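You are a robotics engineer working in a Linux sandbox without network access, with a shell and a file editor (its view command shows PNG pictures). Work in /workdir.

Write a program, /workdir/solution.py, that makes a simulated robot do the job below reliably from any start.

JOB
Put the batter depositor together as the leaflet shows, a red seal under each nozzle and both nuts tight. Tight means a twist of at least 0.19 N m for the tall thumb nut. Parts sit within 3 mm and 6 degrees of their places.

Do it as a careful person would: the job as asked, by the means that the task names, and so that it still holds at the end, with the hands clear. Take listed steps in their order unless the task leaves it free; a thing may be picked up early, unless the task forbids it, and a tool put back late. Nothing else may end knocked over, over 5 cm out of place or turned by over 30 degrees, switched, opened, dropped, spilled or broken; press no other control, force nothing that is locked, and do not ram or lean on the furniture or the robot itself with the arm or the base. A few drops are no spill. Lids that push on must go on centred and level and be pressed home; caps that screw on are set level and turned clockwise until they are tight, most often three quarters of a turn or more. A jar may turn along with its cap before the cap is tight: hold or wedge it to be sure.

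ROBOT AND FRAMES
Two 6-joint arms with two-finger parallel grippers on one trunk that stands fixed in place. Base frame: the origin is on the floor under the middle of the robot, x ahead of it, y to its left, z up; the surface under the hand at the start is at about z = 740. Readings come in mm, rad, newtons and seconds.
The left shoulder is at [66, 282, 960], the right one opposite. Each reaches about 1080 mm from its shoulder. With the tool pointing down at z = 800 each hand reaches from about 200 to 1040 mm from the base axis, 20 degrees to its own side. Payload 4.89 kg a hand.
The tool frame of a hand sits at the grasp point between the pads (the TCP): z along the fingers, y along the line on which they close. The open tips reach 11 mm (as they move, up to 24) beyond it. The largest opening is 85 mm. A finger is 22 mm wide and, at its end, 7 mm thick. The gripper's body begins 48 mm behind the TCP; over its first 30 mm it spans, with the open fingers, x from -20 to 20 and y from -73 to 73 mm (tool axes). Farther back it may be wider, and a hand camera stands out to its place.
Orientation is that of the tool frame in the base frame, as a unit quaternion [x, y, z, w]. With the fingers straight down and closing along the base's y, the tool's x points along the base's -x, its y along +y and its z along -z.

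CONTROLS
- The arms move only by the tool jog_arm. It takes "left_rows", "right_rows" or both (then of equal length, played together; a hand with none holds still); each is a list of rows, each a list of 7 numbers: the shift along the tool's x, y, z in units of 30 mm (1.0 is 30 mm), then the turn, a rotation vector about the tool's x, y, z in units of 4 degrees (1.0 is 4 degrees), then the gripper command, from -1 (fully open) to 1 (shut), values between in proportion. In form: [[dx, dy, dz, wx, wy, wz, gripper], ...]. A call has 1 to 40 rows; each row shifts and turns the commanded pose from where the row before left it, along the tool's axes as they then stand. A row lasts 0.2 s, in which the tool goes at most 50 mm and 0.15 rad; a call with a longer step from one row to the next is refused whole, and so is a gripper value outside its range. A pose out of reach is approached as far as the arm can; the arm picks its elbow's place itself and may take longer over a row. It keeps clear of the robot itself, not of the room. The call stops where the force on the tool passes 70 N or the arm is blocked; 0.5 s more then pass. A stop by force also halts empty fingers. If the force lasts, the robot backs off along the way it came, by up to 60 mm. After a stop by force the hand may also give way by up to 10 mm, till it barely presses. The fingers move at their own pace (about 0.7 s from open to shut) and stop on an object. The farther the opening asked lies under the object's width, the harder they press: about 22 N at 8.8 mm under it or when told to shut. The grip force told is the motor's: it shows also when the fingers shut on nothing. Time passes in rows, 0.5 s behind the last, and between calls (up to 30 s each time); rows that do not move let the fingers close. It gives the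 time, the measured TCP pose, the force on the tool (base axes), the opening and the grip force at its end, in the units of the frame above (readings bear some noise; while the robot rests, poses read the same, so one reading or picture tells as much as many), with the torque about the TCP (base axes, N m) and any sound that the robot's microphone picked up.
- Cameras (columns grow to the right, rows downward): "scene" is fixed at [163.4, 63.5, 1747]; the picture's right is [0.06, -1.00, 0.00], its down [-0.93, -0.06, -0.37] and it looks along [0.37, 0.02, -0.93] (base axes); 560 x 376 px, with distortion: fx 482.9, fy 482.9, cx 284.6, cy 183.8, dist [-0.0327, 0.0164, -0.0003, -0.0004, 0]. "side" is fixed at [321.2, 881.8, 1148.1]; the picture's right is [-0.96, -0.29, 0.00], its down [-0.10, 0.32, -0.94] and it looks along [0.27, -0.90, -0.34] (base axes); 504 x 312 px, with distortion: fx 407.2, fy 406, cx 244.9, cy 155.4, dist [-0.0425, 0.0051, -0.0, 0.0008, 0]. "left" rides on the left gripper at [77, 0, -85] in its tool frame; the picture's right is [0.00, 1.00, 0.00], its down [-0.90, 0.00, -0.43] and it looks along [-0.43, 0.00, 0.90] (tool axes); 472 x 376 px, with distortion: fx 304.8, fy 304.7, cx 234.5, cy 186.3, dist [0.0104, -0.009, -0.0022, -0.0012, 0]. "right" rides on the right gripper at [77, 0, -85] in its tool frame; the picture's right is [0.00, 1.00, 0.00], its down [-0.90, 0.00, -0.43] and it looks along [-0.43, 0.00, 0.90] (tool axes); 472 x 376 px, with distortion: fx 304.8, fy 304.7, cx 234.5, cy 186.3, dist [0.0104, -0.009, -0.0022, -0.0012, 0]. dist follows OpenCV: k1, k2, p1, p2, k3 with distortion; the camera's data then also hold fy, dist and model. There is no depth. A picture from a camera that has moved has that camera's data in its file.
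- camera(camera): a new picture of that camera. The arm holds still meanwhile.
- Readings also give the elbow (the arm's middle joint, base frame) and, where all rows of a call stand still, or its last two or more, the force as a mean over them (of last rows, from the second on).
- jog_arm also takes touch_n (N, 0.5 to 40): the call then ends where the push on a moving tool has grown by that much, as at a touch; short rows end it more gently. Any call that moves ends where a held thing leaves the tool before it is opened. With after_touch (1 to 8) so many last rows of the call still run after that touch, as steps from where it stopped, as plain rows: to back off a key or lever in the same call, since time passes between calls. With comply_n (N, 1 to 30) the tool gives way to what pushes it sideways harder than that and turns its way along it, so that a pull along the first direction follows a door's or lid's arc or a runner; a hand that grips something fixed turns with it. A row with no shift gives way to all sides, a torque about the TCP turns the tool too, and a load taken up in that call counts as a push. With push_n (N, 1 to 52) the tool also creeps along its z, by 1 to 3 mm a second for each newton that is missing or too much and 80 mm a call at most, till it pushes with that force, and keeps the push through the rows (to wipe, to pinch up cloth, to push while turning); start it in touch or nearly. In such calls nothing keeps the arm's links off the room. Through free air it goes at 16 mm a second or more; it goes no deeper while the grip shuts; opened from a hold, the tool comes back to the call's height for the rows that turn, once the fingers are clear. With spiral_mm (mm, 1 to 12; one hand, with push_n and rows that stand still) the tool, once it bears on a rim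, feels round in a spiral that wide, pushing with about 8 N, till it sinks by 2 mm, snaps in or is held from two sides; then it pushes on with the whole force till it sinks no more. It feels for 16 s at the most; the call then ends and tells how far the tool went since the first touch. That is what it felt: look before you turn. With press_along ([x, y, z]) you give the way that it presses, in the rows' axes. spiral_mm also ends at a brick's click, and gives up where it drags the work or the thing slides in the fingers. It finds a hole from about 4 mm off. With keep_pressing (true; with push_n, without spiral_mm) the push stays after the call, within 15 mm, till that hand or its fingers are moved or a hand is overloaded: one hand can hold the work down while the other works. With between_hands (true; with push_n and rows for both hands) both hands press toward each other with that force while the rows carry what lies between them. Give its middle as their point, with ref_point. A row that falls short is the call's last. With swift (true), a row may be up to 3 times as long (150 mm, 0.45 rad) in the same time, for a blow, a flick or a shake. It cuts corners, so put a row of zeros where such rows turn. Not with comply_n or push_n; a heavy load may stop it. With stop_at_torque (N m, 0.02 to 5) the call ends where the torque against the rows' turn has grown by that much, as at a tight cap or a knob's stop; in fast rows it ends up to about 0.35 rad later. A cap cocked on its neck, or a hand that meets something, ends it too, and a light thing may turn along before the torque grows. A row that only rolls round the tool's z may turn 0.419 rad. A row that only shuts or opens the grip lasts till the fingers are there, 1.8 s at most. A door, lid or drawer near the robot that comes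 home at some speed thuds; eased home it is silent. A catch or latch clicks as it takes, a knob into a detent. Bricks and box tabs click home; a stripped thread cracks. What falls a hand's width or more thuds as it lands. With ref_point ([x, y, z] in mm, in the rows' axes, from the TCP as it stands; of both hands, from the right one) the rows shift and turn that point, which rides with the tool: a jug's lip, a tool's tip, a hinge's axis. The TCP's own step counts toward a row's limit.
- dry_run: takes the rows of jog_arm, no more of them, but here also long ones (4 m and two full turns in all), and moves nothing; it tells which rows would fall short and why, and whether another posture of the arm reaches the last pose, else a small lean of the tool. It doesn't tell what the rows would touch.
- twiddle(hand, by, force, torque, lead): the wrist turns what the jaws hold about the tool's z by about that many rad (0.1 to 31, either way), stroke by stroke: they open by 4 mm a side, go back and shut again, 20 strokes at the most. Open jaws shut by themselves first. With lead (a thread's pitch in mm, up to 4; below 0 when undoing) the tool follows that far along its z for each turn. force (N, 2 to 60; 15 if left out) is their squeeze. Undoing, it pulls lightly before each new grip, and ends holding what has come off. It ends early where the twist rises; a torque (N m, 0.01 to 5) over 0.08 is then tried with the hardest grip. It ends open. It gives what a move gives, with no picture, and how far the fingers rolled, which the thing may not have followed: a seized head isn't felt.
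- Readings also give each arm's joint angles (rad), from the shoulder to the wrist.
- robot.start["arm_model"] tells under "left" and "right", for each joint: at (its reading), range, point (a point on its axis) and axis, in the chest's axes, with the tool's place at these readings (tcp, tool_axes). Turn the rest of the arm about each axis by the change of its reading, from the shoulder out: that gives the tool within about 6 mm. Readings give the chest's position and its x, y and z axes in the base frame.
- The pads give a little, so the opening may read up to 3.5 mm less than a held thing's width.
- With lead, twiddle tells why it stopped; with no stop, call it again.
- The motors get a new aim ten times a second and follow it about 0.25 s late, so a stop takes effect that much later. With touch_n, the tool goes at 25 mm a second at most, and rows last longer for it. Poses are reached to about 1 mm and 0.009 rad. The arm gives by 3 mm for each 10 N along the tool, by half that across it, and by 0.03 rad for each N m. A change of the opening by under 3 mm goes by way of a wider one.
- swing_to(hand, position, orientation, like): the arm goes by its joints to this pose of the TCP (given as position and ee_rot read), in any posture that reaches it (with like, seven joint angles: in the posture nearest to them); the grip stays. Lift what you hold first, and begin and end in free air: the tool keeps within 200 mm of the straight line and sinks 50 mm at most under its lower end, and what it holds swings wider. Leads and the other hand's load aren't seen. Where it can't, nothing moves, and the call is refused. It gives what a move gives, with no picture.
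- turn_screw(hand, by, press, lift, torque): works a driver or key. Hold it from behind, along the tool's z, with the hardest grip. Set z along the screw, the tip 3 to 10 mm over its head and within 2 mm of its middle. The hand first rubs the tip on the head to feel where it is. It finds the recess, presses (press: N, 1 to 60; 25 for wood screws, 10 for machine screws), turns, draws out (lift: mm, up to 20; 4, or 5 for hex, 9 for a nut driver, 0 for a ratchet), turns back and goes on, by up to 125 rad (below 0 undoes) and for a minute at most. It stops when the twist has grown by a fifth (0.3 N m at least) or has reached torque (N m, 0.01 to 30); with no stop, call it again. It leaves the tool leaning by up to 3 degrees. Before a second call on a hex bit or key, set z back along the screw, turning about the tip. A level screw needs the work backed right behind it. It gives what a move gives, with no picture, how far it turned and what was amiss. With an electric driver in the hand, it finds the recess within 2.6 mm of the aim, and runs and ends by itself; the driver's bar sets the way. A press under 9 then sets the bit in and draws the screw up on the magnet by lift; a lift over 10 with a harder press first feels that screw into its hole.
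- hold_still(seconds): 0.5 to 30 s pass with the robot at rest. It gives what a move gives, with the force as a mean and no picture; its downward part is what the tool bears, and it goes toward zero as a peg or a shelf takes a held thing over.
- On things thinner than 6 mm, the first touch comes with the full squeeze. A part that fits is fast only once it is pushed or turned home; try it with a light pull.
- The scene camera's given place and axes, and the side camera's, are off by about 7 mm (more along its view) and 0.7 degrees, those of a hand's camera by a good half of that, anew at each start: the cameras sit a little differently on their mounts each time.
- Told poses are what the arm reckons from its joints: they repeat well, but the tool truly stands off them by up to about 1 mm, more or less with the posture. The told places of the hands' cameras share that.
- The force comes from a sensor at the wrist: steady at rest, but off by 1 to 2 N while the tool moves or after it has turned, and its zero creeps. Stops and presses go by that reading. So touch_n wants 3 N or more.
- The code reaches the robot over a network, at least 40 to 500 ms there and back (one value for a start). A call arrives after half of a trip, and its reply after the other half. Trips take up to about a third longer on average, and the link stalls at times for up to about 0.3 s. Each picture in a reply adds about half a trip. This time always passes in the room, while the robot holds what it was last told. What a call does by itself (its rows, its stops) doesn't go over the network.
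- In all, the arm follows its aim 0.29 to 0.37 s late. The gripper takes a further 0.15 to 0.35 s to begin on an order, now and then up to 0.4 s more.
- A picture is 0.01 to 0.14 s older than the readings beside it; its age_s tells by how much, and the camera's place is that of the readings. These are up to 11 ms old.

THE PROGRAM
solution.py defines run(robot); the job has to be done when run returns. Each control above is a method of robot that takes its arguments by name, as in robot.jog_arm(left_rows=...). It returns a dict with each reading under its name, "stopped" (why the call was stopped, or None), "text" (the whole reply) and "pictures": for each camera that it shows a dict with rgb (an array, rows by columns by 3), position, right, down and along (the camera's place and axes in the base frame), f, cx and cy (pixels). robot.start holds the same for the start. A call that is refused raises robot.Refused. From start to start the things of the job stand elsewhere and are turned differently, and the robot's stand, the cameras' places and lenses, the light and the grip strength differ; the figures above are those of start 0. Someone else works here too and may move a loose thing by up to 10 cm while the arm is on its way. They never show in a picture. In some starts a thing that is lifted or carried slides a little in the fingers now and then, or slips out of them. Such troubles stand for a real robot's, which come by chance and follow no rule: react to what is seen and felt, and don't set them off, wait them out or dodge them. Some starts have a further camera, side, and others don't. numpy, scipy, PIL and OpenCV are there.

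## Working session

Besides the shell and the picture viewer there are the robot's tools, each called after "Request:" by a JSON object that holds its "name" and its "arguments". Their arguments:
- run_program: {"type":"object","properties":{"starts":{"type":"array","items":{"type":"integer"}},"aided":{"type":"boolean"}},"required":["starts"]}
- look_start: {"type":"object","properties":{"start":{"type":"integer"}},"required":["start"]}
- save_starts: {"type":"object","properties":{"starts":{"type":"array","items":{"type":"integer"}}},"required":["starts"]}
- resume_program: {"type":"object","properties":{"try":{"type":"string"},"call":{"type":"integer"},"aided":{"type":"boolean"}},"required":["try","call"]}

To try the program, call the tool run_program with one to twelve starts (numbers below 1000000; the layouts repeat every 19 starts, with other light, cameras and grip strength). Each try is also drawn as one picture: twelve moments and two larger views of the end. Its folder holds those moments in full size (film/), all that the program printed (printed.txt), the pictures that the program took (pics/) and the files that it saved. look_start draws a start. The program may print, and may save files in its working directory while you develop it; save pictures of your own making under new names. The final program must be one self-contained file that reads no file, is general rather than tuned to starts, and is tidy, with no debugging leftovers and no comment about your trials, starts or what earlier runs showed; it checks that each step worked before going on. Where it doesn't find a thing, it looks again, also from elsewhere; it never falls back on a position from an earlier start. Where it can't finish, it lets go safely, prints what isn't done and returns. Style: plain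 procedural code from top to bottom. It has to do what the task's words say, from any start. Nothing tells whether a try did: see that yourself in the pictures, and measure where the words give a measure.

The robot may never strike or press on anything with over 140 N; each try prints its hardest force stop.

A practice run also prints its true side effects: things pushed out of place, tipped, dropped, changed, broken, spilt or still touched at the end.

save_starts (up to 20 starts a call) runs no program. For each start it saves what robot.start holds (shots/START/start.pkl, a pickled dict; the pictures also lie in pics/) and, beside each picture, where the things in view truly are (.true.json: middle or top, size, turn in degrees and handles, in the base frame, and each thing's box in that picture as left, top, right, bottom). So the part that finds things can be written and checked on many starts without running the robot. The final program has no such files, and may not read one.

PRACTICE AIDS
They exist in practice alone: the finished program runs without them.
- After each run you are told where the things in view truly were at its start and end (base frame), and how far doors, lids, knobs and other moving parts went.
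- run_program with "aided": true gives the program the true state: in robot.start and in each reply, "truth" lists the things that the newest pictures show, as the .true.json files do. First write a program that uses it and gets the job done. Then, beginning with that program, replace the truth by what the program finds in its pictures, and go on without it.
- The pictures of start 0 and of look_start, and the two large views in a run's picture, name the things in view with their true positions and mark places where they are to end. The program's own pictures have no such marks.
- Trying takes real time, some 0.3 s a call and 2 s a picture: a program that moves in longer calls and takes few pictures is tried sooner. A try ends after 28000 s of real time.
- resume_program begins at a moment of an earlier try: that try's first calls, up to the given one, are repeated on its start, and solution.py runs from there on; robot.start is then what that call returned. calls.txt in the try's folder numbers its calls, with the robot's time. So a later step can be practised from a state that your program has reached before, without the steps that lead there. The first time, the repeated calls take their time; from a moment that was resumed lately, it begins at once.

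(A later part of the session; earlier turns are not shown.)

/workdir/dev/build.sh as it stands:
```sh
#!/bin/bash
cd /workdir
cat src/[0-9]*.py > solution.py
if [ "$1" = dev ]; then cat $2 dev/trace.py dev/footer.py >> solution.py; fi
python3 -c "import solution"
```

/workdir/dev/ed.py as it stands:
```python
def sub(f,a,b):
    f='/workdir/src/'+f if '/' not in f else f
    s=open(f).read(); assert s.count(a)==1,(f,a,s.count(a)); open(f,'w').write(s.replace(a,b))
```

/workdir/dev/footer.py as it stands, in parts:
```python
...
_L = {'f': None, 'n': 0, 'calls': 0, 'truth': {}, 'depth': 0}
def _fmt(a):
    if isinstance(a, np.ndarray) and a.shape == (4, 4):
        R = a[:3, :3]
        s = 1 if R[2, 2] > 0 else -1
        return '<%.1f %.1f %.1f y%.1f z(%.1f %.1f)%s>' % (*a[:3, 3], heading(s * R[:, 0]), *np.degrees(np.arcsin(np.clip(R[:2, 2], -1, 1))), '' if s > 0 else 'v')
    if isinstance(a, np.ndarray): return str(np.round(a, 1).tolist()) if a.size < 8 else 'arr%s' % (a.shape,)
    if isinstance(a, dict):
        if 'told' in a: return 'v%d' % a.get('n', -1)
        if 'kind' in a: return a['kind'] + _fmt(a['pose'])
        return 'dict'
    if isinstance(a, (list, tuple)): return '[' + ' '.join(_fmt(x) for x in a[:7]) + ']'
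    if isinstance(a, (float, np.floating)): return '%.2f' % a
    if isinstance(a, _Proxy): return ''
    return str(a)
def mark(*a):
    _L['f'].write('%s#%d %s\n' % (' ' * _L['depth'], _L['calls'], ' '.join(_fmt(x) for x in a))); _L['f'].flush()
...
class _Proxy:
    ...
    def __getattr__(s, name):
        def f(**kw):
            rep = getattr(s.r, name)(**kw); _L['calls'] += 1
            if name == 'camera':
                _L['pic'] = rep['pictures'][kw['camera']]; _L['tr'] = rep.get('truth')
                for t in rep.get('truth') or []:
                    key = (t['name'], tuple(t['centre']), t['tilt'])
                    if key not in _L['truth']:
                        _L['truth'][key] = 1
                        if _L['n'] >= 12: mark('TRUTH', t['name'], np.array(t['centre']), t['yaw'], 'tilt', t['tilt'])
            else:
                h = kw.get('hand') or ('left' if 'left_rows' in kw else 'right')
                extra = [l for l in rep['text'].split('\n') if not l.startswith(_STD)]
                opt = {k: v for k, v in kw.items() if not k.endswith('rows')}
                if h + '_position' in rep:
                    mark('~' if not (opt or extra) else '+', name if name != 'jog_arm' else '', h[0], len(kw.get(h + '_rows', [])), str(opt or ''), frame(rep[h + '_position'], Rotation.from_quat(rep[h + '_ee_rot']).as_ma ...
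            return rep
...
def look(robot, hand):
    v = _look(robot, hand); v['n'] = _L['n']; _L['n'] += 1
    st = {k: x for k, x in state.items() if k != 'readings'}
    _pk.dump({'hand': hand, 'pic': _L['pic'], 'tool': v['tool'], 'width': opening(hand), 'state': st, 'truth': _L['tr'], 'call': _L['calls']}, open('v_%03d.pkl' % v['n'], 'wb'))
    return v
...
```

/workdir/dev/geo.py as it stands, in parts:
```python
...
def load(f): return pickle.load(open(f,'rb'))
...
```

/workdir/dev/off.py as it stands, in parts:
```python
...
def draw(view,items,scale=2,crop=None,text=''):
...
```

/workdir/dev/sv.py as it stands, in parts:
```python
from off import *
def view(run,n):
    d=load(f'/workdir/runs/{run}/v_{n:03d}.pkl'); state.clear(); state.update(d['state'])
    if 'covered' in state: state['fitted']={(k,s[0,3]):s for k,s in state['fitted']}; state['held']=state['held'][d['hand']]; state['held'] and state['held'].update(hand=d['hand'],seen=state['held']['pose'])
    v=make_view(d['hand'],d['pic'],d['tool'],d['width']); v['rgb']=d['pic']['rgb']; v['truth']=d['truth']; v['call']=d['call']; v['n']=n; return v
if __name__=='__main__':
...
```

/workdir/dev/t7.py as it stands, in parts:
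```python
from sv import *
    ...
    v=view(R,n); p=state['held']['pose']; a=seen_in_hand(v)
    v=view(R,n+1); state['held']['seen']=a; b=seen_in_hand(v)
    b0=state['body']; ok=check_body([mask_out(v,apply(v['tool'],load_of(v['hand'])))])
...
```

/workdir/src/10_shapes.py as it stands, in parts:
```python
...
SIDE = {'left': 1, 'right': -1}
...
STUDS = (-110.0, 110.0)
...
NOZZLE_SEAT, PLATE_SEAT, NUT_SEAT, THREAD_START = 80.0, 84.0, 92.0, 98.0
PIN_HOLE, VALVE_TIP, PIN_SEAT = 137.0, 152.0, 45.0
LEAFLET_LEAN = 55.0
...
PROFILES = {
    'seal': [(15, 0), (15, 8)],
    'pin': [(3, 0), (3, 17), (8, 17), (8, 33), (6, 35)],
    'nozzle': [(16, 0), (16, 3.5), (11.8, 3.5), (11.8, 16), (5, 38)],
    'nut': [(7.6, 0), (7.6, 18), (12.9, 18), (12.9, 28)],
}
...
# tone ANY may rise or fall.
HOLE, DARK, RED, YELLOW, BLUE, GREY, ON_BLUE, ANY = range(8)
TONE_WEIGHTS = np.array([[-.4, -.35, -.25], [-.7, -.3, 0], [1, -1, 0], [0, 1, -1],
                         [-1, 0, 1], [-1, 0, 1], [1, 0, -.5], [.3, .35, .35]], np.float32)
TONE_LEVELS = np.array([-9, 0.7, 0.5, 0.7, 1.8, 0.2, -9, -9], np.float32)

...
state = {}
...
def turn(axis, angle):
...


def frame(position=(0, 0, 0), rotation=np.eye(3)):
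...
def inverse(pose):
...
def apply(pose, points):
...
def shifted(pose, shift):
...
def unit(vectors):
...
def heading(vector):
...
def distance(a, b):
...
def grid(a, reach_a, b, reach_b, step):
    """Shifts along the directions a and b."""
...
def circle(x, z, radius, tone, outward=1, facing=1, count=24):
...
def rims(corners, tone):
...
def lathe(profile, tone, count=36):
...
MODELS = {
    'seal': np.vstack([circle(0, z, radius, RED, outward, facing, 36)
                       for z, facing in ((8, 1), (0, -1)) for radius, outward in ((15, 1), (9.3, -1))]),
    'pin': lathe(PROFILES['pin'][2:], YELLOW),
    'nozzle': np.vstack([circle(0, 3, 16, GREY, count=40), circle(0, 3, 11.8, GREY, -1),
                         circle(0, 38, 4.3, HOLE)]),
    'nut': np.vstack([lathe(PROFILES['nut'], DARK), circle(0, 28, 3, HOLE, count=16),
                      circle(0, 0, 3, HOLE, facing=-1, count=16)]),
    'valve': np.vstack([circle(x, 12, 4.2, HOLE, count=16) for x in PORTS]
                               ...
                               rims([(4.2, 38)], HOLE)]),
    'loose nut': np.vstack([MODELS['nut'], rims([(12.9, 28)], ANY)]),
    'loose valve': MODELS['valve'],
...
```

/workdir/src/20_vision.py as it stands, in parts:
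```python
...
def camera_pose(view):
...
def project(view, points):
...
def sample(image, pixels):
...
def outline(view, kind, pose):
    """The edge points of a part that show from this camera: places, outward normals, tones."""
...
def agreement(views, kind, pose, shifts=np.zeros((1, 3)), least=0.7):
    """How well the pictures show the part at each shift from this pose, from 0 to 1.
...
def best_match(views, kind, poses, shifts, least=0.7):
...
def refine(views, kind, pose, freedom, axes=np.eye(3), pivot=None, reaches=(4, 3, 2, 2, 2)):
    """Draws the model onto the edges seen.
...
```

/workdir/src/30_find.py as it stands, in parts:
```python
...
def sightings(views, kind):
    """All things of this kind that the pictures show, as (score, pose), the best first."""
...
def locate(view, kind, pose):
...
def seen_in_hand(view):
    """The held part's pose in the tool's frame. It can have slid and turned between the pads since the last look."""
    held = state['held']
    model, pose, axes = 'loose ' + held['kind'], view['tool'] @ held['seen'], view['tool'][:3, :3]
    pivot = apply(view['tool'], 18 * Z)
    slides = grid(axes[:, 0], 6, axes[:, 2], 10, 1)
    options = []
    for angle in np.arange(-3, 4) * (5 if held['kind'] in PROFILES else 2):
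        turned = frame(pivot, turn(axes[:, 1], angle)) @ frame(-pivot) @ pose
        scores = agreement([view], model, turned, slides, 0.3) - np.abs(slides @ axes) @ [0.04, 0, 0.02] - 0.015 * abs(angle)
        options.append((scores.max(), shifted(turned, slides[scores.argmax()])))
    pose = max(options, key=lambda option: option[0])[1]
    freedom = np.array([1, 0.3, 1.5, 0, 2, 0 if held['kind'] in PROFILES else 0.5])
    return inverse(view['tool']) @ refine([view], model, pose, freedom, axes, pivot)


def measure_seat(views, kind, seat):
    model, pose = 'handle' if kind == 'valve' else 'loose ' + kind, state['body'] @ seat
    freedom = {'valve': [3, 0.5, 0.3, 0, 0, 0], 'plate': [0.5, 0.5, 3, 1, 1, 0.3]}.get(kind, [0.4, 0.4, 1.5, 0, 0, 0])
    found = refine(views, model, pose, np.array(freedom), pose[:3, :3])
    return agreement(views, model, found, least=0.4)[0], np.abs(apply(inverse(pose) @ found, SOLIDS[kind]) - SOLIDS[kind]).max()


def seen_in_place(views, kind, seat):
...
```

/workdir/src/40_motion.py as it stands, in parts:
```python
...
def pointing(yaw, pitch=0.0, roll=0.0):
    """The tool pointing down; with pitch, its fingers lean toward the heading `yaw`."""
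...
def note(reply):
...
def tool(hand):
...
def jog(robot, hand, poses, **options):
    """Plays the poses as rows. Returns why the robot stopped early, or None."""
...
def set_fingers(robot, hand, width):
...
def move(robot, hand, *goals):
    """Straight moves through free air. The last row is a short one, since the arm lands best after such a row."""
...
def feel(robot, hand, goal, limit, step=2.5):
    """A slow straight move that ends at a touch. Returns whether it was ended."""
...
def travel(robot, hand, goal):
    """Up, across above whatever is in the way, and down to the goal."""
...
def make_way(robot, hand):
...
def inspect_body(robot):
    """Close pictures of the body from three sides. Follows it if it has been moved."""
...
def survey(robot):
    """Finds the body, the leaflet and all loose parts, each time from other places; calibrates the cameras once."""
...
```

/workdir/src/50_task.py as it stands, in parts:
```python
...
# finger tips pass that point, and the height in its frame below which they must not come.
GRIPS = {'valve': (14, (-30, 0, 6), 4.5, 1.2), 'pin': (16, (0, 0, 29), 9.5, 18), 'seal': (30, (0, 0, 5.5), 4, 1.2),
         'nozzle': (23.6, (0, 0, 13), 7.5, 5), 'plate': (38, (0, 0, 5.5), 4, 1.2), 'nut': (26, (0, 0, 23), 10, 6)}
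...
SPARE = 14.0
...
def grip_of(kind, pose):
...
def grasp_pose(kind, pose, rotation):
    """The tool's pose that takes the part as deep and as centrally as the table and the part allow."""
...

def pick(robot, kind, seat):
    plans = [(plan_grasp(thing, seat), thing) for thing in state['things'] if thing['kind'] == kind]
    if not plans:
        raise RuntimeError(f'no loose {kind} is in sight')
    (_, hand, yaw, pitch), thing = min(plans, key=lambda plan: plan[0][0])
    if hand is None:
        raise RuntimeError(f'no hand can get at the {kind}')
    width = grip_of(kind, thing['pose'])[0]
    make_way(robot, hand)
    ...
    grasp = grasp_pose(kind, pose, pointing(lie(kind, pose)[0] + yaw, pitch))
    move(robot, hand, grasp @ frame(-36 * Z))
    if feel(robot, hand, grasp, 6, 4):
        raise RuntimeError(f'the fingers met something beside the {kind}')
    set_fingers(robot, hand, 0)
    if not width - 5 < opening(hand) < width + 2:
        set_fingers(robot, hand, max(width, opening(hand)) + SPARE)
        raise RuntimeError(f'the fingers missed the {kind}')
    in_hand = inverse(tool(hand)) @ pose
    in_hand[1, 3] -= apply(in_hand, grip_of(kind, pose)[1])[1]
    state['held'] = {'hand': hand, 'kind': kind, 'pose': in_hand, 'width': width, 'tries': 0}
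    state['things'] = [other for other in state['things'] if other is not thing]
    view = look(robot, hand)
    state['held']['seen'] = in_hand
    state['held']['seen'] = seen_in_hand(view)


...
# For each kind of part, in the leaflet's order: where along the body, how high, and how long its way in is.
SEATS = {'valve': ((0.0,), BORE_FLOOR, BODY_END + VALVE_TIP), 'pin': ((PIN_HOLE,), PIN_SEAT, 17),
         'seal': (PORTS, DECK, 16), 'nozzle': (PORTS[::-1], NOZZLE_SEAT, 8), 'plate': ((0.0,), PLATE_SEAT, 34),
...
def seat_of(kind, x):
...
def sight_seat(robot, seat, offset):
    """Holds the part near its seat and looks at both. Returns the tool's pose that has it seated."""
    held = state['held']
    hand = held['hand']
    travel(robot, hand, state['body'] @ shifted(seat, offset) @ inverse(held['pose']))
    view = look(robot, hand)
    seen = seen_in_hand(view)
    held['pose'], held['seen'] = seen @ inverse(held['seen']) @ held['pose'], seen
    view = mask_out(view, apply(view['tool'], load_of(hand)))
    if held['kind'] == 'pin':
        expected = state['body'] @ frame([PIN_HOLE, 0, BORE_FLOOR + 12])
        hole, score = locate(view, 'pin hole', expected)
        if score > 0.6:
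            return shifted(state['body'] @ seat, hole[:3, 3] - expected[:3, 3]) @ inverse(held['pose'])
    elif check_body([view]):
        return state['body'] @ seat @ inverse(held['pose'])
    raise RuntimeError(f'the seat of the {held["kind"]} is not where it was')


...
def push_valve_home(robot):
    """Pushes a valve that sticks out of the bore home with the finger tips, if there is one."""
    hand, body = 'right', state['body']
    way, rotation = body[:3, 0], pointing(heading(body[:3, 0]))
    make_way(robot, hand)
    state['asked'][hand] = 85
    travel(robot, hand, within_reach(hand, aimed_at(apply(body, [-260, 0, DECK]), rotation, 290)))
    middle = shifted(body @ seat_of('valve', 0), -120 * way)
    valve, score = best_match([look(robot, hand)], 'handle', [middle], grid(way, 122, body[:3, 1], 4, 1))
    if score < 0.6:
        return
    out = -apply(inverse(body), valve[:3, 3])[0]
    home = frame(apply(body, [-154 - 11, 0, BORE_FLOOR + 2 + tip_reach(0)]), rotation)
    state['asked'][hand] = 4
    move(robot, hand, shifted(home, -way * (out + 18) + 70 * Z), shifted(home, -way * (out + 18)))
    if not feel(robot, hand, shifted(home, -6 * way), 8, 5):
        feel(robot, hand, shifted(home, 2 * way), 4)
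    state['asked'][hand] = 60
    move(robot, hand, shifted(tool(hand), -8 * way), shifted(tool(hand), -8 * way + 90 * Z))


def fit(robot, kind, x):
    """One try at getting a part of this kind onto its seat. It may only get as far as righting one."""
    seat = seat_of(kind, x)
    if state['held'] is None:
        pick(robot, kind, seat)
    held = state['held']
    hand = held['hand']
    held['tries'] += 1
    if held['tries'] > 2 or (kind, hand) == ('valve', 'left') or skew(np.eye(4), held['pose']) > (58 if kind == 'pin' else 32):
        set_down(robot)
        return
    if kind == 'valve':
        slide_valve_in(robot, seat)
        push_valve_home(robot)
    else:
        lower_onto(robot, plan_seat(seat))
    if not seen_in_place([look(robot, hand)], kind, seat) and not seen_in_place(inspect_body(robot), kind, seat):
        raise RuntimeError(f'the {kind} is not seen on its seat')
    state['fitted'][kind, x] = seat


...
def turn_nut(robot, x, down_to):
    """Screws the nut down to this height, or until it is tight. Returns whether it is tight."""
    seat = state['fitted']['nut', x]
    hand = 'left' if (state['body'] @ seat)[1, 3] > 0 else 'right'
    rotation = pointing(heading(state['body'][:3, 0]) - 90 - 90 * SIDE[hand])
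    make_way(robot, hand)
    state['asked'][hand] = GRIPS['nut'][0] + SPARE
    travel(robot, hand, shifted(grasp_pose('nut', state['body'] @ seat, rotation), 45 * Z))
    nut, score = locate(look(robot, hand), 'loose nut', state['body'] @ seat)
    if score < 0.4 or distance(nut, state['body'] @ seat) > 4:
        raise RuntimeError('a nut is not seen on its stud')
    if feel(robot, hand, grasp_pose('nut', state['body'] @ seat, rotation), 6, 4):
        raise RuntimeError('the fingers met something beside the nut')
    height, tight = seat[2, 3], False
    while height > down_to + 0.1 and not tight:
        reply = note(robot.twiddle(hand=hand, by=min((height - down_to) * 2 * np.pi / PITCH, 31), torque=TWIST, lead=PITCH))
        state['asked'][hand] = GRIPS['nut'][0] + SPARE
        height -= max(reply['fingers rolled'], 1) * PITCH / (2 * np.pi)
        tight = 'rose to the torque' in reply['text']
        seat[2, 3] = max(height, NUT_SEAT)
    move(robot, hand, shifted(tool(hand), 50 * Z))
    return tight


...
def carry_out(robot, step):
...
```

```bash
cd /workdir/dev; python3 - <<'E'
from ed import sub
sub('10_shapes.py',"(3, 17), (8, 17), (8, 33)","(3, 18), (8, 18), (8, 33)")
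sub('10_shapes.py',"137.0, 152.0, 45.0","137.0, 152.0, 44.0")
f='50_task.py'
sub(f,"(0, 0, 29), 9.5, 18)","(0, 0, 29), 9, 18.5)")
sub(f,"PIN_SEAT, 17)","PIN_SEAT, 18)")
sub(f,'''    in_hand = inverse(tool(hand)) @ pose
    in_hand[1, 3] -= apply(in_hand, grip_of(kind, pose)[1])[1]
''','''    in_hand = squared_up(kind, inverse(tool(hand)) @ pose, grip_of(kind, pose)[1])
''')
sub(f,'''    view = look(robot, hand)
    state['held']['seen'] = in_hand
    state['held']['seen'] = seen_in_hand(view)
''','')
sub(f,'''def pick(''','''def squared_up(kind, in_hand, contact):
    """The part's pose in the tool's frame once the pads have centred it and turned it parallel to them."""
    axis, centre = in_hand[:3, 2], apply(in_hand, contact)
    across = unit(Y - axis * axis[1]) if kind in PROFILES else in_hand[:3, 1] * np.sign(in_hand[1, 1])
    return frame(centre * [1, 0, 1], Rotation.from_rotvec(np.cross(across, Y)).as_matrix()) @ frame(-centre) @ in_hand


def pick(''')
sub(f,'''    seen = seen_in_hand(view)
    held['pose'], held['seen'] = seen @ inverse(held['seen']) @ held['pose'], seen
''','''    held['pose'] = seen_in_hand(view)
''')
f='30_find.py'
sub(f,'''    model, pose, axes = 'loose ' + held['kind'], view['tool'] @ held['seen'], view['tool'][:3, :3]''','''    model, pose, axes = 'loose ' + held['kind'], view['tool'] @ held['pose'], view['tool'][:3, :3]''')
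sub(f,'''    pose = max(options, key=lambda option: option[0])[1]
    freedom = np.array([1, 0.3, 1.5, 0, 2, 0 if held['kind'] in PROFILES else 0.5])
    return inverse(view['tool']) @ refine([view], model, pose, freedom, axes, pivot)
''','''    seen = refine([view], model, max(options, key=lambda option: option[0])[1], np.array([1, 0.3, 1.5, 0, 2, 0]), axes, pivot)
    points = outline(view, model, pose)[0]
    before, after = project(view, points), project(view, apply(seen @ inverse(pose), points))
    moves = np.abs(after - before)[sample(view['free'], before) > 0.99, 1]
    return inverse(view['tool']) @ seen if np.sum(moves > 2.5) > 0.25 * len(moves) else held['pose']
''')
sub(f,"""    return agreement(views, model, found, least=0.4)[0], np.abs""","""    return agreement(views, kind if kind == 'plate' else model, found, least=0.4)[0], np.abs""")
sub('./t7.py',"v=view(R,n+1); state['held']['seen']=a; b=seen_in_hand(v)","v=view(R,n+1); b=seen_in_hand(v); a=p")
E
python3 t7.py
cat > trace.py <<'E'
TRACE_IN = 'survey pick lower_onto slide_valve_in push_valve_home turn_nut set_down take_stock inspect_body'
TRACE_OUT = 'solve_mount locate seen_in_hand check_body measure_seat find_things'
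E
cat > x2.py <<'E'


def restore(robot, run, n):
    import pickle
    d = pickle.load(open(f'/workdir/runs/{run}/v_{n:03d}.pkl', 'rb'))
    state.update(d['state'])
    state['readings'] = dict(robot.start)
    if 'covered' in state:
        del state['covered']
        state['fitted'] = {(k, s[0, 3]): seat_of(k, s[0, 3]) for k, s in state['fitted']}
        state['held'] = state['held'][d['hand']]
        if state['held']: state['held'].update(hand=d['hand'], tries=0, width=GRIPS[state['held']['kind']][0])
        state.update(missed=[], done=set(), surveys=1, unsure=False)


def gauge(robot, x):
    seat = state['fitted']['nut', x]
    hand = 'left' if (state['body'] @ seat)[1, 3] > 0 else 'right'
    rotation = pointing(heading(state['body'][:3, 0]) - 90 - 90 * SIDE[hand])
    make_way(robot, hand)
    state['asked'][hand] = 40
    g = grasp_pose('nut', state['body'] @ seat, rotation)
    travel(robot, hand, shifted(g, 45 * Z))
    move(robot, hand, g)
    note(robot.hold_still(seconds=1))
    set_fingers(robot, hand, 0)
    for k in range(6):
        t = tool(hand)
        jog(robot, hand, [t @ frame(rotation=turn(Z, a)) for a in (1, 2, 2, 2)])
        look(robot, hand)
        mark('gauge', str([(t['centre'], t['yaw']) for t in _L['tr'] if 'nut' in t['name'] or 'body' in t['name']]))
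    set_fingers(robot, hand, 40)
    move(robot, hand, shifted(tool(hand), 50 * Z))


def experiment(robot):
    restore(robot, '008_start0', 82)
    for step in [('plate', 0.0), ('nut', -110.0), ('nut', 110.0), ('run down', 110.0), ('tight', -110.0), ('tight', 110.0)]:
        if not carry_out(robot, step):
            return
    views = inspect_body(robot)
    for (kind, x), seat in state['fitted'].items():
        seen_in_place(views, kind, seat)
    for x in STUDS[::-1]:
        gauge(robot, x)
    survey(robot)
E
python3 - <<'E'
from ed import sub
sub('./footer.py',"                h = kw.get('hand')","                if name == 'twiddle' and not _L.get('tw'): _L['tw'] = 1; mark('KEYS', str({k: v for k, v in rep.items() if not k.startswith(_STD) and k != 'text'}))\n                h = kw.get('hand')")
sub('./footer.py',"for x in a[:7])","for x in a[:15])")
E
./build.sh dev dev/x2.py
```

```text
38 pin 137 [0.78 1.69]
36 pin 137 [0.15 2.18]
43 seal -63 [0.93 0.17]
48 seal -21 [0.91 0.42]
58 seal 63 [0.88 0.25]
43 seal -21 [0.18 1.46]
63 nozzle 63 [0.73 0.56]
68 nozzle 21 [0.85 0.22]
73 nozzle -21 [0.86 0.47]
78 nozzle -63 [0.86 0.58]
63 nozzle 21 [0.68 4.41]
58 nozzle 63 [0.25 1.02]
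83 plate 0 [0.61 3.57]
78 plate 0 [0.   0.44]
83 nut -110 [-0.02  0.34]
92 nut -110 [0.07 1.55]
78 valve 0 [0.7 0.4]
92 valve 0 [0.48 0.73]
26 valve 0 [0. 0.]
21 valve 0 [0.06 0.59]
[0.63 0.4 ]
009_start0 [0.73 4.29] [array([0.38, 0.65]), array([0.43, 0.59]), array([0.48, 1.16]), array([0.65, 0.89])]
010_start0 [0.68 0.77] [array([0.37, 0.76]), array([0.47, 1.05]), array([0.49, 1.29]), array([0.56, 0.66])]
29 valve [0. 0. 0. 0. 0.] [0. 0. 0. 0. 0.] True [-0.2  0.3  0.   0.  -0. ]
35 pin [0. 0. 0. 0. 0.] [0. 0. 0. 0. 0.] True [ 0.8  0.2 -0.6  0.   0. ]
40 seal [0. 0. 0. 0. 0.] [0. 0. 0. 0. 0.] True [ 0.   0.1 -0.6  0.   0. ]
45 seal [0. 0. 0. 0. 0.] [-1.5  0.4  0.   0.2 -0. ] True [ 0.3 -0.   0.   0.   0. ]
50 seal [0. 0. 0. 0. 0.] [0. 0. 0. 0. 0.] True [ 0.  0.  0.  0. -0.]
55 seal [0. 0. 0. 0. 0.] [0. 0. 0. 0. 0.] True [0.3 0.3 0.  0.  0. ]
60 nozzle [0. 0. 0. 0. 0.] [0. 0. 0. 0. 0.] True [-0.1 -0.6  0.6  0.   0. ]
65 nozzle [0. 0. 0. 0. 0.] [0. 0. 0. 0. 0.] True [-0.3 -0.1  0.   0.   0. ]
70 nozzle [0. 0. 0. 0. 0.] [0. 0. 0. 0. 0.] True [ 0.  0.  0.  0. -0.]
75 nozzle [0. 0. 0. 0. 0.] [0. 0. 0. 0. 0.] True [-0.3  0.1  0.   0.   0. ]
80 plate [0. 0. 0. 0. 0.] [0. 0. 0. 0. 0.] True [ 0.   0.  -0.6  0.   0. ]
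85 nut [0. 0. 0. 0. 0.] [0. 0. 0. 0. 0.] True [0.  0.  0.6 0.  0. ]
94 nut [0. 0. 0. 0. 0.] [0. 0. 0. 0. 0.] True [0. 0. 0. 0. 0.]
```

Request:
{"name": "resume_program", "arguments": {"try": "008_start0", "call": 219, "aided": true}}

```text
start 0: the program ran to its end; ended at 997 s after 248 calls; force stops 0; side effects: none; picture: runs/011_start0/film.png
truly, at the start (base frame, mm): depositor body middle [602.0, 84.0, 793.0], turned -88.0 degrees; slide valve middle [425.0, -184.0, 754.0], turned -173.0 degrees; stop pin middle [718.0, 134.0, 757.0], turned -59.0 degrees; red seal middle [527.0, 345.0, 744.0], turned 88.0 degrees; steel nozzle middle [729.0, 80.0, 759.0], turned -15.0 degrees; red seal middle [396.0, 181.0, 744.0], turned 67.0 degrees; steel nozzle middle [632.0, -159.0, 759.0], turned -46.0 degrees; red seal middle [616.0, 329.0, 744.0], turned -127.0 degrees; steel nozzle middle [723.0, -182.0, 759.0], turned -170.0 degrees; red seal middle [712.0, 362.0, 744.0], turned 131.0 degrees; steel nozzle middle [749.0, -280.0, 759.0], turned -36.0 degrees; clamp plate middle [501.0, 189.0, 744.0], turned -89.0 degrees; tall thumb nut middle [734.0, -40.0, 754.0], turned 89.0 degrees; tall thumb nut middle [712.0, 20.0, 754.0], turned 71.0 degrees; pin block middle [730.0, 245.0, 751.0], turned -90.0 degrees; leaflet middle [879.0, 0.0, 873.0], turned -90.0 degrees
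truly, at the end (base frame, mm): depositor body middle [603.0, 84.0, 793.0], turned -88.0 degrees; slide valve middle [602.0, 83.0, 804.0], turned -88.0 degrees; stop pin middle [597.0, 221.0, 801.0], turned -87.0 degrees; steel nozzle middle [606.0, 21.0, 839.0], turned 17.0 degrees; red seal middle [600.0, 147.0, 816.0], turned 43.0 degrees; steel nozzle middle [600.0, 146.0, 839.0], turned -13.0 degrees; steel nozzle middle [602.0, 105.0, 839.0], turned -137.0 degrees; steel nozzle middle [604.0, 62.0, 839.0], turned -4.0 degrees; clamp plate middle [603.0, 83.0, 828.0], turned -88.0 degrees; tall thumb nut middle [607.0, -26.0, 852.0], turned 121.0 degrees; tall thumb nut middle [598.0, 194.0, 852.0], turned 105.0 degrees; pin block middle [730.0, 245.0, 751.0], turned -90.0 degrees; leaflet middle [879.0, 0.0, 873.0], turned -90.0 degrees; grinding cone middle [525.0, -510.0, 751.0], turned -90.0 degrees; flour drawer middle [542.0, -606.0, 760.0], turned -84.0 degrees; grinding ring middle [605.0, -500.0, 755.0], turned -90.0 degrees
Trouble: a nut is not seen on its stud.
Trouble: a nut is not seen on its stud.
Trouble: a nut is not seen on its stud.
Trouble: a nut is not seen on its stud.
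Trouble: a nut is not seen on its stud.
Trouble: a nut is not seen on its stud.
Trouble: a nut is not seen on its stud.
Trouble: a nut is not seen on its stud.
```

```bash
cd /workdir; awk '/gauge|hold_still/{g=1} /> survey/{g=0} g||!/ ~ /' runs/011_start0/log.txt | sed "s/'hand': '[a-z]*', //; s/np.float64//g; s/, 'press_along': [^]]*]//" | cut -c1-290
```

```text
#0 > lower_onto  <0.0 0.0 84.0 y0.0 z(0.0 0.0)>
 #2 seen_in_hand v0 -> <0.1 0.1 24.6 y179.5 z(-1.7 0.1)v>
 #2 check_body [v0] -> True
 #4 +  l 17 {'touch_n': 5} <602.7 85.2 848.1 y-87.9 z(0.3 -2.0)v> F [0.1, 0.2, 0.5] T [0.03, 0.04, 0.04] w 38.1 21.6 t 475.3 stopped in row 17 (left hand): the force on the tool changed by as much as was asked; the commanded pose now lies on the row's line, as far along as the tool got
#7 measure_seat [v1] plate <0.0 0.0 84.0 y0.0 z(0.0 0.0)> -> [0.73 0.66]
#7 > pick  nut <-110.0 0.0 98.0 y0.0 z(0.0 0.0)>
 #10 locate v2 nut <734.4 -38.0 740.0 y1.3 z(0.0 0.0)> -> [<733.7 -39.5 740.0 y1.2 z(0.0 0.0)> 0.88]
 #12 +  r 9 {'touch_n': 6} <733.8 -39.7 777.3 y60.0 z(-0.1 -0.2)v> F [0.4, -0.2, 0.0] T [0.03, 0.07, 0.0] w 40.3 0.1 t 495.7 
#13 > lower_onto  <-110.0 0.0 98.0 y-58.8 z(0.0 0.0)>
 #15 seen_in_hand v3 -> <-0.3 -0.0 37.2 y58.8 z(0.3 0.0)v>
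 #15 check_body [v3] -> True
 #17 +  r 7 {'touch_n': 5} <608.3 -25.9 881.9 y92.9 z(-0.1 -0.2)v> F [-0.2, 0.5, 0.2] T [-0.08, 0.03, 0.01] w 25.9 21.7 t 505.9 stopped in row 5 (right hand): the force on the tool changed by as much as was asked; the commanded pose now lies on the row's line, as far along as the tool got
 #18 +  r 3 {'push_n': 8, 'spiral_mm': 3.5} <607.3 -26.3 874.5 y92.9 z(0.1 -0.1)v> F [0.4, 0.1, 1.1] T [0.03, 0.04, 0.02] w 25.9 22.0 t 509.2 the right tool went since the first touch: [-0.8, -0.4, -7.2] | stopped in row 3 (right hand): it sank and bears again, or is held from two sides; t
#21 measure_seat [v4] nut <-110.0 0.0 98.0 y0.0 z(0.0 0.0)> -> [0.61 1.38]
#21 > pick  nut <110.0 0.0 98.0 y0.0 z(0.0 0.0)>
 #23 locate v5 nut <713.1 21.4 740.0 y0.0 z(0.0 0.0)> -> [<711.9 20.0 740.0 y0.1 z(0.0 0.0)> 0.85]
 #25 +  r 8 {'touch_n': 6} <711.4 20.0 777.9 y59.7 z(0.0 0.0)v> F [-0.3, -0.5, 0.2] T [0.07, -0.04, 0.01] w 40.0 0.0 t 522.3 
#26 > lower_onto  <110.0 0.0 98.0 y-59.6 z(0.0 0.0)>
 #28 seen_in_hand v6 -> <-0.2 0.0 37.9 y59.6 z(0.0 0.0)v>
 #28 check_body [v6] -> True
 #30 +  r 7 {'touch_n': 5} <598.1 194.2 881.6 y92.8 z(0.0 -0.2)v> F [-0.2, 0.2, -0.5] T [-0.05, 0.01, -0.01] w 25.3 21.7 t 532.6 stopped in row 6 (right hand): the force on the tool changed by as much as was asked; the commanded pose now lies on the row's line, as far along as the tool got
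 #31 +  r 3 {'push_n': 8, 'spiral_mm': 3.5} <598.2 193.5 874.6 y92.1 z(-0.0 0.3)v> F [-1.3, -0.8, 0.0] T [-0.07, 0.04, -0.03] w 25.3 21.9 t 540.6 the right tool went since the first touch: [0.0, -0.1, -0.6] | stopped in row 3 (right hand): it sank and bears again, or is held from two sides
#34 measure_seat [v7] nut <110.0 0.0 98.0 y0.0 z(0.0 0.0)> -> [0.79 1.10]
#34 > turn_nut  110.00 92.50
 #37 locate v8 loose nut <598.3 194.6 838.2 y92.6 z(0.0 0.0)> -> [<598.1 191.7 838.2 y92.2 z(0.0 0.0)> 0.30]
 #37 ! turn_nut RuntimeError('a nut is not seen on its stud')
#37 > take_stock  run down
 #38 + hold_still r 0 {'seconds': 1.0} <379.5 -500.7 1068.8 y-0.0 z(0.3 0.0)v> F [1.9, -0.2, -6.6] T [-0.1, 0.28, -0.08] w 38.4 0.0 t 557.5 
 #38 > survey 
  #49 TRUTH mill spindle [695.0, -590.0, 816.0] -90.00 tilt 0
  #61 TRUTH bronze bush [695.0, -485.0, 760.0] -90.00 tilt 0
  #61 TRUTH bronze bush [695.0, -535.0, 760.0] -90.00 tilt 0
  #61 TRUTH parts block [695.0, -540.0, 750.0] -90.00 tilt 0
  #65 find_things [v9 v10 v11 v12 v13 v14 v15 v16 v17 v18 v19 v20] -> [leaflet<783.2 -1.7 742.0 y-0.1 z(-55.0 0.1)> block<730.4 246.5 740.0 y-0.5 z(0.0 0.0)>]
#65 > turn_nut  110.00 92.50
 #68 locate v21 loose nut <598.3 194.6 838.2 y92.6 z(0.0 0.0)> -> [<598.3 191.1 838.2 y92.2 z(0.0 0.0)> 0.30]
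 #68 ! turn_nut RuntimeError('a nut is not seen on its stud')
#68 > take_stock  run down
 #69 + hold_still r 0 {'seconds': 1.0} <380.3 -499.5 1069.2 y-0.2 z(0.0 0.2)v> F [1.1, -0.3, -6.5] T [-0.07, 0.18, -0.08] w 84.8 0.1 t 621.4 
 #69 > survey 
  #95 find_things [v22 v23 v24 v25 v26 v27 v28 v29 v30 v31 v32 v33] -> [leaflet<782.6 0.7 742.0 y-0.3 z(-55.0 0.2)> block<730.5 246.5 740.0 y-0.2 z(0.0 0.0)>]
#95 > turn_nut  110.00 92.50
 #98 locate v34 loose nut <598.3 194.6 838.2 y92.6 z(0.0 0.0)> -> [<598.4 191.1 838.2 y91.9 z(0.0 0.0)> 0.30]
 #98 ! turn_nut RuntimeError('a nut is not seen on its stud')
#98 > take_stock  run down
 #99 + hold_still r 0 {'seconds': 1.0} <380.7 -500.2 1069.5 y-0.0 z(-0.2 0.0)v> F [1.3, -0.4, -7.1] T [-0.06, 0.21, -0.07] w 84.8 0.1 t 682.9 
 #99 > survey 
  #125 find_things [v35 v36 v37 v38 v39 v40 v41 v42 v43 v44 v45 v46] -> [leaflet<782.9 -0.5 742.0 y-0.2 z(-55.0 0.2)> block<730.5 246.3 740.0 y0.6 z(0.0 0.0)>]
#125 > turn_nut  110.00 92.50
 #128 locate v47 loose nut <598.7 194.4 838.0 y92.6 z(0.0 0.0)> -> [<598.1 191.5 838.0 y92.0 z(0.0 0.0)> 0.28]
 #128 ! turn_nut RuntimeError('a nut is not seen on its stud')
#128 > take_stock  run down
 #129 + hold_still r 0 {'seconds': 1.0} <379.5 -499.6 1069.9 y-0.2 z(-0.2 0.0)v> F [2.3, 0.2, -7.1] T [-0.15, 0.36, -0.08] w 84.8 0.2 t 747.3 
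 #129 > survey 
  #155 find_things [v48 v49 v50 v51 v52 v53 v54 v55 v56 v57 v58 v59] -> [leaflet<783.4 -2.0 742.0 y-0.1 z(-55.0 0.1)> block<730.5 246.6 740.0 y-0.6 z(0.0 0.0)>]
#155 > turn_nut  110.00 92.50
 #158 locate v60 loose nut <598.7 194.4 838.0 y92.6 z(0.0 0.0)> -> [<598.3 191.6 838.0 y92.0 z(0.0 0.0)> 0.34]
 #158 ! turn_nut RuntimeError('a nut is not seen on its stud')
#158 > take_stock  run down
 #159 + hold_still r 0 {'seconds': 1.0} <379.5 -500.6 1070.6 y-0.0 z(-0.1 -0.1)v> F [1.7, 0.1, -6.7] T [-0.15, 0.28, -0.08] w 84.8 0.0 t 809.3 
 #159 > survey 
  #185 find_things [v61 v62 v63 v64 v65 v66 v67 v68 v69 v70 v71 v72] -> [leaflet<782.7 0.5 742.0 y-0.2 z(-55.0 0.2)> block<730.3 246.6 740.0 y-0.0 z(0.0 0.0)>]
#185 > turn_nut  110.00 92.50
 #188 locate v73 loose nut <598.7 194.4 838.0 y92.6 z(0.0 0.0)> -> [<598.1 195.5 838.0 y92.1 z(0.0 0.0)> 0.17]
 #188 ! turn_nut RuntimeError('a nut is not seen on its stud')
#188 > take_stock  run down
 #189 + hold_still r 0 {'seconds': 1.0} <380.2 -500.0 1070.2 y-0.1 z(0.3 0.2)v> F [1.8, 0.4, -7.0] T [-0.17, 0.28, -0.09] w 84.8 0.1 t 871.6 
 #189 > survey 
  #215 find_things [v74 v75 v76 v77 v78 v79 v80 v81 v82 v83 v84 v85] -> [leaflet<782.7 -0.5 742.0 y-0.2 z(-55.0 0.2)> block<730.3 246.6 740.0 y0.4 z(0.0 0.0)>]
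#215 > turn_nut  110.00 92.50
 #218 locate v86 loose nut <598.7 194.4 838.0 y92.6 z(0.0 0.0)> -> [<595.1 203.6 838.0 y92.5 z(0.0 0.0)> 0.30]
 #218 ! turn_nut RuntimeError('a nut is not seen on its stud')
#218 > take_stock  run down
 #219 + hold_still r 0 {'seconds': 1.0} <379.8 -499.9 1070.7 y-0.0 z(0.0 -0.5)v> F [1.3, 0.2, -7.2] T [-0.16, 0.2, -0.08] w 84.8 0.0 t 935.4 
 #219 > survey 
  #245 find_things [v87 v88 v89 v90 v91 v92 v93 v94 v95 v96 v97 v98] -> [leaflet<783.3 -1.8 742.0 y-0.0 z(-55.0 0.0)> block<730.4 246.6 740.0 y-0.3 z(0.0 0.0)>]
#245 > turn_nut  110.00 92.50
 #248 locate v99 loose nut <598.7 194.4 838.0 y92.6 z(0.0 0.0)> -> [<598.2 191.2 838.0 y92.2 z(0.0 0.0)> 0.30]
 #248 ! turn_nut RuntimeError('a nut is not seen on its stud')
#248 cpu 48.36
```

```bash
cd /workdir/dev; grep -E '#(18|31) ' ../runs/011_start0/log.txt | cut -c170-700;  python3 - <<'E'
from sv import *
I=[]
for n,x in ((7,110),(8,110),(4,-110)):
    v=view('011_start0',n); p=state['body']@seat_of('nut',x)
    pts,nr,tones=outline(v,'nut',p); px=project(v,pts); ac=unit((nr@camera_pose(v)[:3,:3])[:,:2])
    print(n,'in',np.median(sample(v['light'],px-2*ac),0),'out',np.median(sample(v['light'],px+2*ac),0))
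    im=draw(v,[('loose nut',p)],3); I.append(im[300:850,510:910])
cv2.imwrite('a.png',cat(I,3))
E
```

```text
 [0.4, 0.1, 1.1] T [0.03, 0.04, 0.02] w 25.9 22.0 t 509.2 the right tool went since the first touch: [-0.8, -0.4, -7.2] | stopped in row 3 (right hand): it sank and bears again, or is held from two sides; the commanded pose is now the measured one
-1.3, -0.8, 0.0] T [-0.07, 0.04, -0.03] w 25.3 21.9 t 540.6 the right tool went since the first touch: [0.0, -0.1, -0.6] | stopped in row 3 (right hand): it sank and bears again, or is held from two sides; the commanded pose is now the measured one
7 in [0.05 0.08 0.19] out [0.15 0.46 1.55]
8 in [0.06 0.1  0.18] out [0.04 0.09 0.39]
4 in [0.07 0.09 0.17] out [0.14 0.3  1.43]
```

View /workdir/dev/a.png

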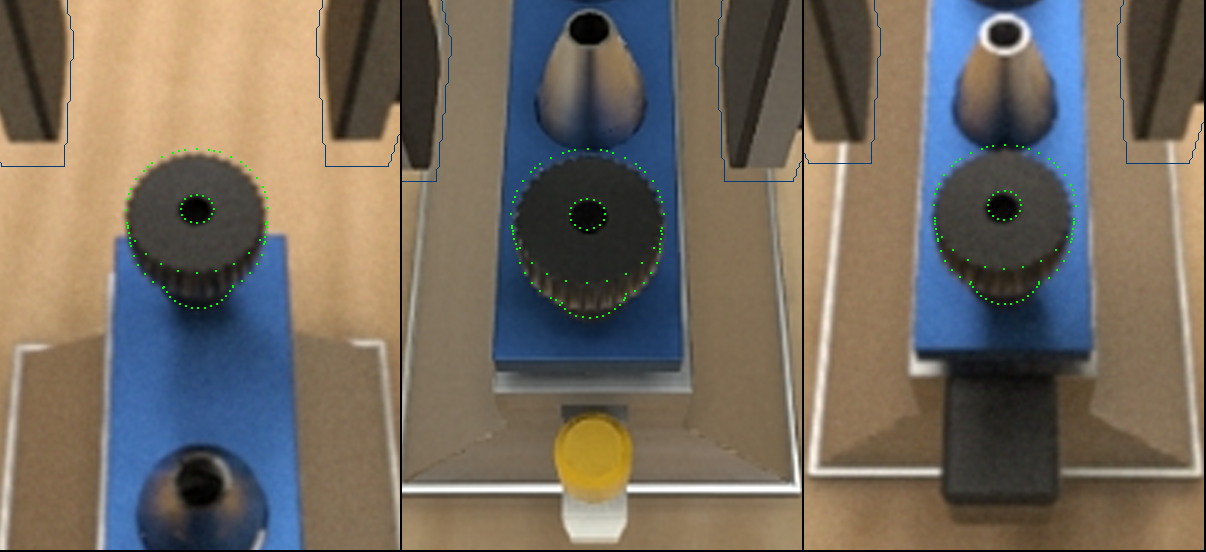

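```bash
cd /workdir/dev; python3 - <<'E'
from ed import sub
f='10_shapes.py'
sub(f,"HOLE, DARK, RED, YELLOW, BLUE, GREY, ON_BLUE, ANY = range(8)","HOLE, DARK, BLACK, RED, YELLOW, BLUE, GREY, ON_BLUE, ANY = range(9)")
sub(f,"[-.7, -.3, 0], ","[-.7, -.3, 0], [0, -.4, -.6], ")
sub(f,"[-9, 0.7, 0.5,","[-9, 0.7, 0.2, 0.5,")
sub(f,"(12.9, 18), (12.9, 28)],","(12.9, 18), (12.9, 27), (12, 28)],")
sub(f,"np.vstack([MODELS['nut'], rims([(12.9, 28)], ANY)])","np.vstack([lathe(PROFILES['nut'], BLACK), rims([(3, 0), (3, 28)], HOLE), rims([(12, 28)], ANY)])")
sub(f,"""circle(0, 28, 3, HOLE, count=16),
                      circle(0, 0, 3, HOLE, facing=-1, count=16)]),""","""rims([(3, 0), (3, 28)], HOLE)]),""")
sub('30_find.py',".get(kind, [0.4, 0.4, 1.5, 0, 0, 0])",".get(kind, [0.6, 0.6, 1.5, 0, 0, 0])")
f='50_task.py'
sub(f,"""    if not seen_in_place([look(robot, hand)], kind, seat) and not seen_in_place(inspect_body(robot), kind, seat):
        raise RuntimeError(f'the {kind} is not seen on its seat')
""","""    confirm(robot, hand, kind, seat)
""")
sub(f,"def fit(robot",'''def confirm(robot, hand, kind, seat):
    """Looks whether the part sits on its seat: from where the hand is and, in doubt, from three more sides."""
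    if not seen_in_place([look(robot, hand)], kind, seat) and not seen_in_place(inspect_body(robot), kind, seat):
        raise RuntimeError(f'the {kind} is not seen on its seat')


def fit(robot''')
sub(f,"""    travel(robot, hand, shifted(grasp_pose('nut', state['body'] @ seat, rotation), 45 * Z))
    nut, score = locate(look(robot, hand), 'loose nut', state['body'] @ seat)
    if score < 0.4 or distance(nut, state['body'] @ seat) > 4:
        raise RuntimeError('a nut is not seen on its stud')
    if feel(robot, hand, grasp_pose('nut', state['body'] @ seat, rotation), 6, 4):
""","""    travel(robot, hand, shifted(grasp_pose('nut', state['body'] @ seat, rotation), 45 * Z))
    confirm(robot, hand, 'nut', seat)
    grasp = grasp_pose('nut', state['body'] @ seat, rotation)
    make_way(robot, hand)
    set_fingers(robot, hand, GRIPS['nut'][0] + SPARE)
    travel(robot, hand, shifted(grasp, 30 * Z))
    if feel(robot, hand, grasp, 6, 4):
""")
sub(f,"""    state['asked'][hand] = GRIPS['nut'][0] + SPARE
    travel(robot""","""    state['asked'][hand] = 60
    travel(robot""")
sub('./x2.py',"restore(robot, '008_start0', 82)","restore(robot, '011_start0', 8)")
sub('./footer.py',"' | '.join(extra))","' | '.join(extra).replace('the force on the tool changed by as much as was asked', 'TOUCH').split('; the commanded')[0])")
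sub('./footer.py',"if not k.endswith('rows')}","if not k.endswith('rows') and k not in ('hand', 'press_along')}")
E
python3 - <<'E'
from sv import *
for n,x in ((7,110),(8,110),(4,-110),(3,-110),(73,110),(86,110)):
    v=view('011_start0',n); print(np.round(measure_seat([v],'nut',seat_of('nut',x)),2),end=' ')
V=[view('011_start0',n) for n in range(9,21)]
print([(round(s,2),p[:3,3]) for s,p in sightings(V,'body')],best_match(V,'mouths',[state['body']],grid(X,2,Y,2,1))[1])
E
./build.sh dev dev/x2.py; grep -n camera ../runs/011_start0/calls.txt | sed -n '1,3p;88,95p'
```

```text
[0.95 0.34] [0.74 0.68] [0.85 0.5 ] [0.07 1.11] [0.74 0.51] [0.75 0.53] [(np.float64(0.61), array([604.7 ,  42.38, 740.  ])), (np.float64(0.45), array([606.21,   0.22, 740.  ])), (np.float64(0.42), array([602.46,  74.78, 740.  ])), (np.float64(0.41), array([600.71, 117.2 , 740.  ])), (np.float64(0.37), array([ 695.28, -476.35,  740.  ])), (np.float64(0.35), array([727.83, 467.24, 740.  ])), (np.float64(0.34), array([ 711.36, -474.18,  740.  ])), (np.float64(0.33), array([604.88,  23.63, 740.  ])), (np.float64(0.3), array([681.04, 468.1 , 740.  ])), (np.float64(0.3), array([ 795.41, -156.26,  740.  ])), (np.float64(0.28), array([594.88, 469.3 , 740.  ])), (np.float64(0.28), array([574.33,  76.36, 740.  ])), (np.float64(0.28), array([602.33, 232.83, 740.  ])), (np.float64(0.27), array([602.83, 190.31, 740.  ])), (np.float64(0.26), array([646.8 , 468.42, 740.  ])), (np.float64(0.26), array([601.11, 149.16, 740.  ])), (np.float64(0.26), array([ 828.15, -158.77,  740.  ])), (np.float64(0.25), array([572.05, 117.84, 740.  ])), (np.float64(0.24), array([ 714.87, -516.1 ,  740.  ])), (np.float64(0.23), array([ 795.01, -198.75,  740.  ])), (np.float64(0.23), array([ 803.75, -124.98,  740.  ])), (np.float64(0.21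), array([ 815.17, -206.24,  740.  ])), (np.float64(0.2), array([580.18,  47.75, 740.  ])), (np.float64(0.18), array([ 779.62, -186.59,  740.  ])), (np.float64(0.18), array([ 768.63, -197.17,  740.  ])), (np.float64(0.12), array([775.85, 257.28, 740.  ]))] 0.6744740401413023
3:3 7.1 s camera
5:5 10.5 s camera
7:7 13.3 s camera
242:242 518.3 s camera
247:247 528.9 s camera
253:253 544.5 s camera
256:256 555.5 s camera
260:260 564.4 s camera
262:262 567.8 s camera
264:264 570.9 s camera
266:266 574.3 s camera
```

```bash
cd /workdir/dev; sed -i "s/restore(robot, '011_start0', 8)/restore(robot, '008_start0', 82)/; /^    survey(robot)/d; s/^def experiment(robot):/TRIES = 2\ndef experiment(robot):/" x2.py; ./build.sh dev dev/x2.py
```

```text
(no output)
```

Request:
{"name": "resume_program", "arguments": {"try": "008_start0", "call": 219, "aided": true}}

```text
start 0: the program ran to its end; ended at 1013 s after 104 calls; force stops 0; side effects: none; picture: runs/012_start0/film.png
truly, at the start (base frame, mm): depositor body middle [602.0, 84.0, 793.0], turned -88.0 degrees; slide valve middle [425.0, -184.0, 754.0], turned -173.0 degrees; stop pin middle [718.0, 134.0, 757.0], turned -59.0 degrees; red seal middle [527.0, 345.0, 744.0], turned 88.0 degrees; steel nozzle middle [729.0, 80.0, 759.0], turned -15.0 degrees; red seal middle [396.0, 181.0, 744.0], turned 67.0 degrees; steel nozzle middle [632.0, -159.0, 759.0], turned -46.0 degrees; red seal middle [616.0, 329.0, 744.0], turned -127.0 degrees; steel nozzle middle [723.0, -182.0, 759.0], turned -170.0 degrees; red seal middle [712.0, 362.0, 744.0], turned 131.0 degrees; steel nozzle middle [749.0, -280.0, 759.0], turned -36.0 degrees; clamp plate middle [501.0, 189.0, 744.0], turned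 -89.0 degrees; tall thumb nut middle [734.0, -40.0, 754.0], turned 89.0 degrees; tall thumb nut middle [712.0, 20.0, 754.0], turned 71.0 degrees; pin block middle [730.0, 245.0, 751.0], turned -90.0 degrees; leaflet middle [879.0, 0.0, 873.0], turned -90.0 degrees
truly, at the end (base frame, mm): depositor body middle [603.0, 84.0, 793.0], turned -88.0 degrees; slide valve middle [602.0, 83.0, 804.0], turned -88.0 degrees; stop pin middle [597.0, 221.0, 801.0], turned -87.0 degrees; steel nozzle middle [606.0, 20.0, 839.0], turned 18.0 degrees; red seal middle [600.0, 147.0, 816.0], turned 43.0 degrees; steel nozzle middle [600.0, 146.0, 839.0], turned -13.0 degrees; steel nozzle middle [602.0, 105.0, 839.0], turned -137.0 degrees; steel nozzle middle [604.0, 62.0, 839.0], turned -4.0 degrees; clamp plate middle [603.0, 83.0, 828.0], turned -88.0 degrees; tall thumb nut middle [607.0, -26.0, 846.0], turned 3.0 degrees; tall thumb nut middle [598.0, 194.0, 846.0], turned -143.0 degrees; leaflet middle [879.0, 0.0, 873.0], turned -90.0 degrees; pin block middle [730.0, 245.0, 751.0], turned -90.0 degrees; vanilla ganache disc middle [635.0, 642.0, 748.0], turned -90.0 degrees
```

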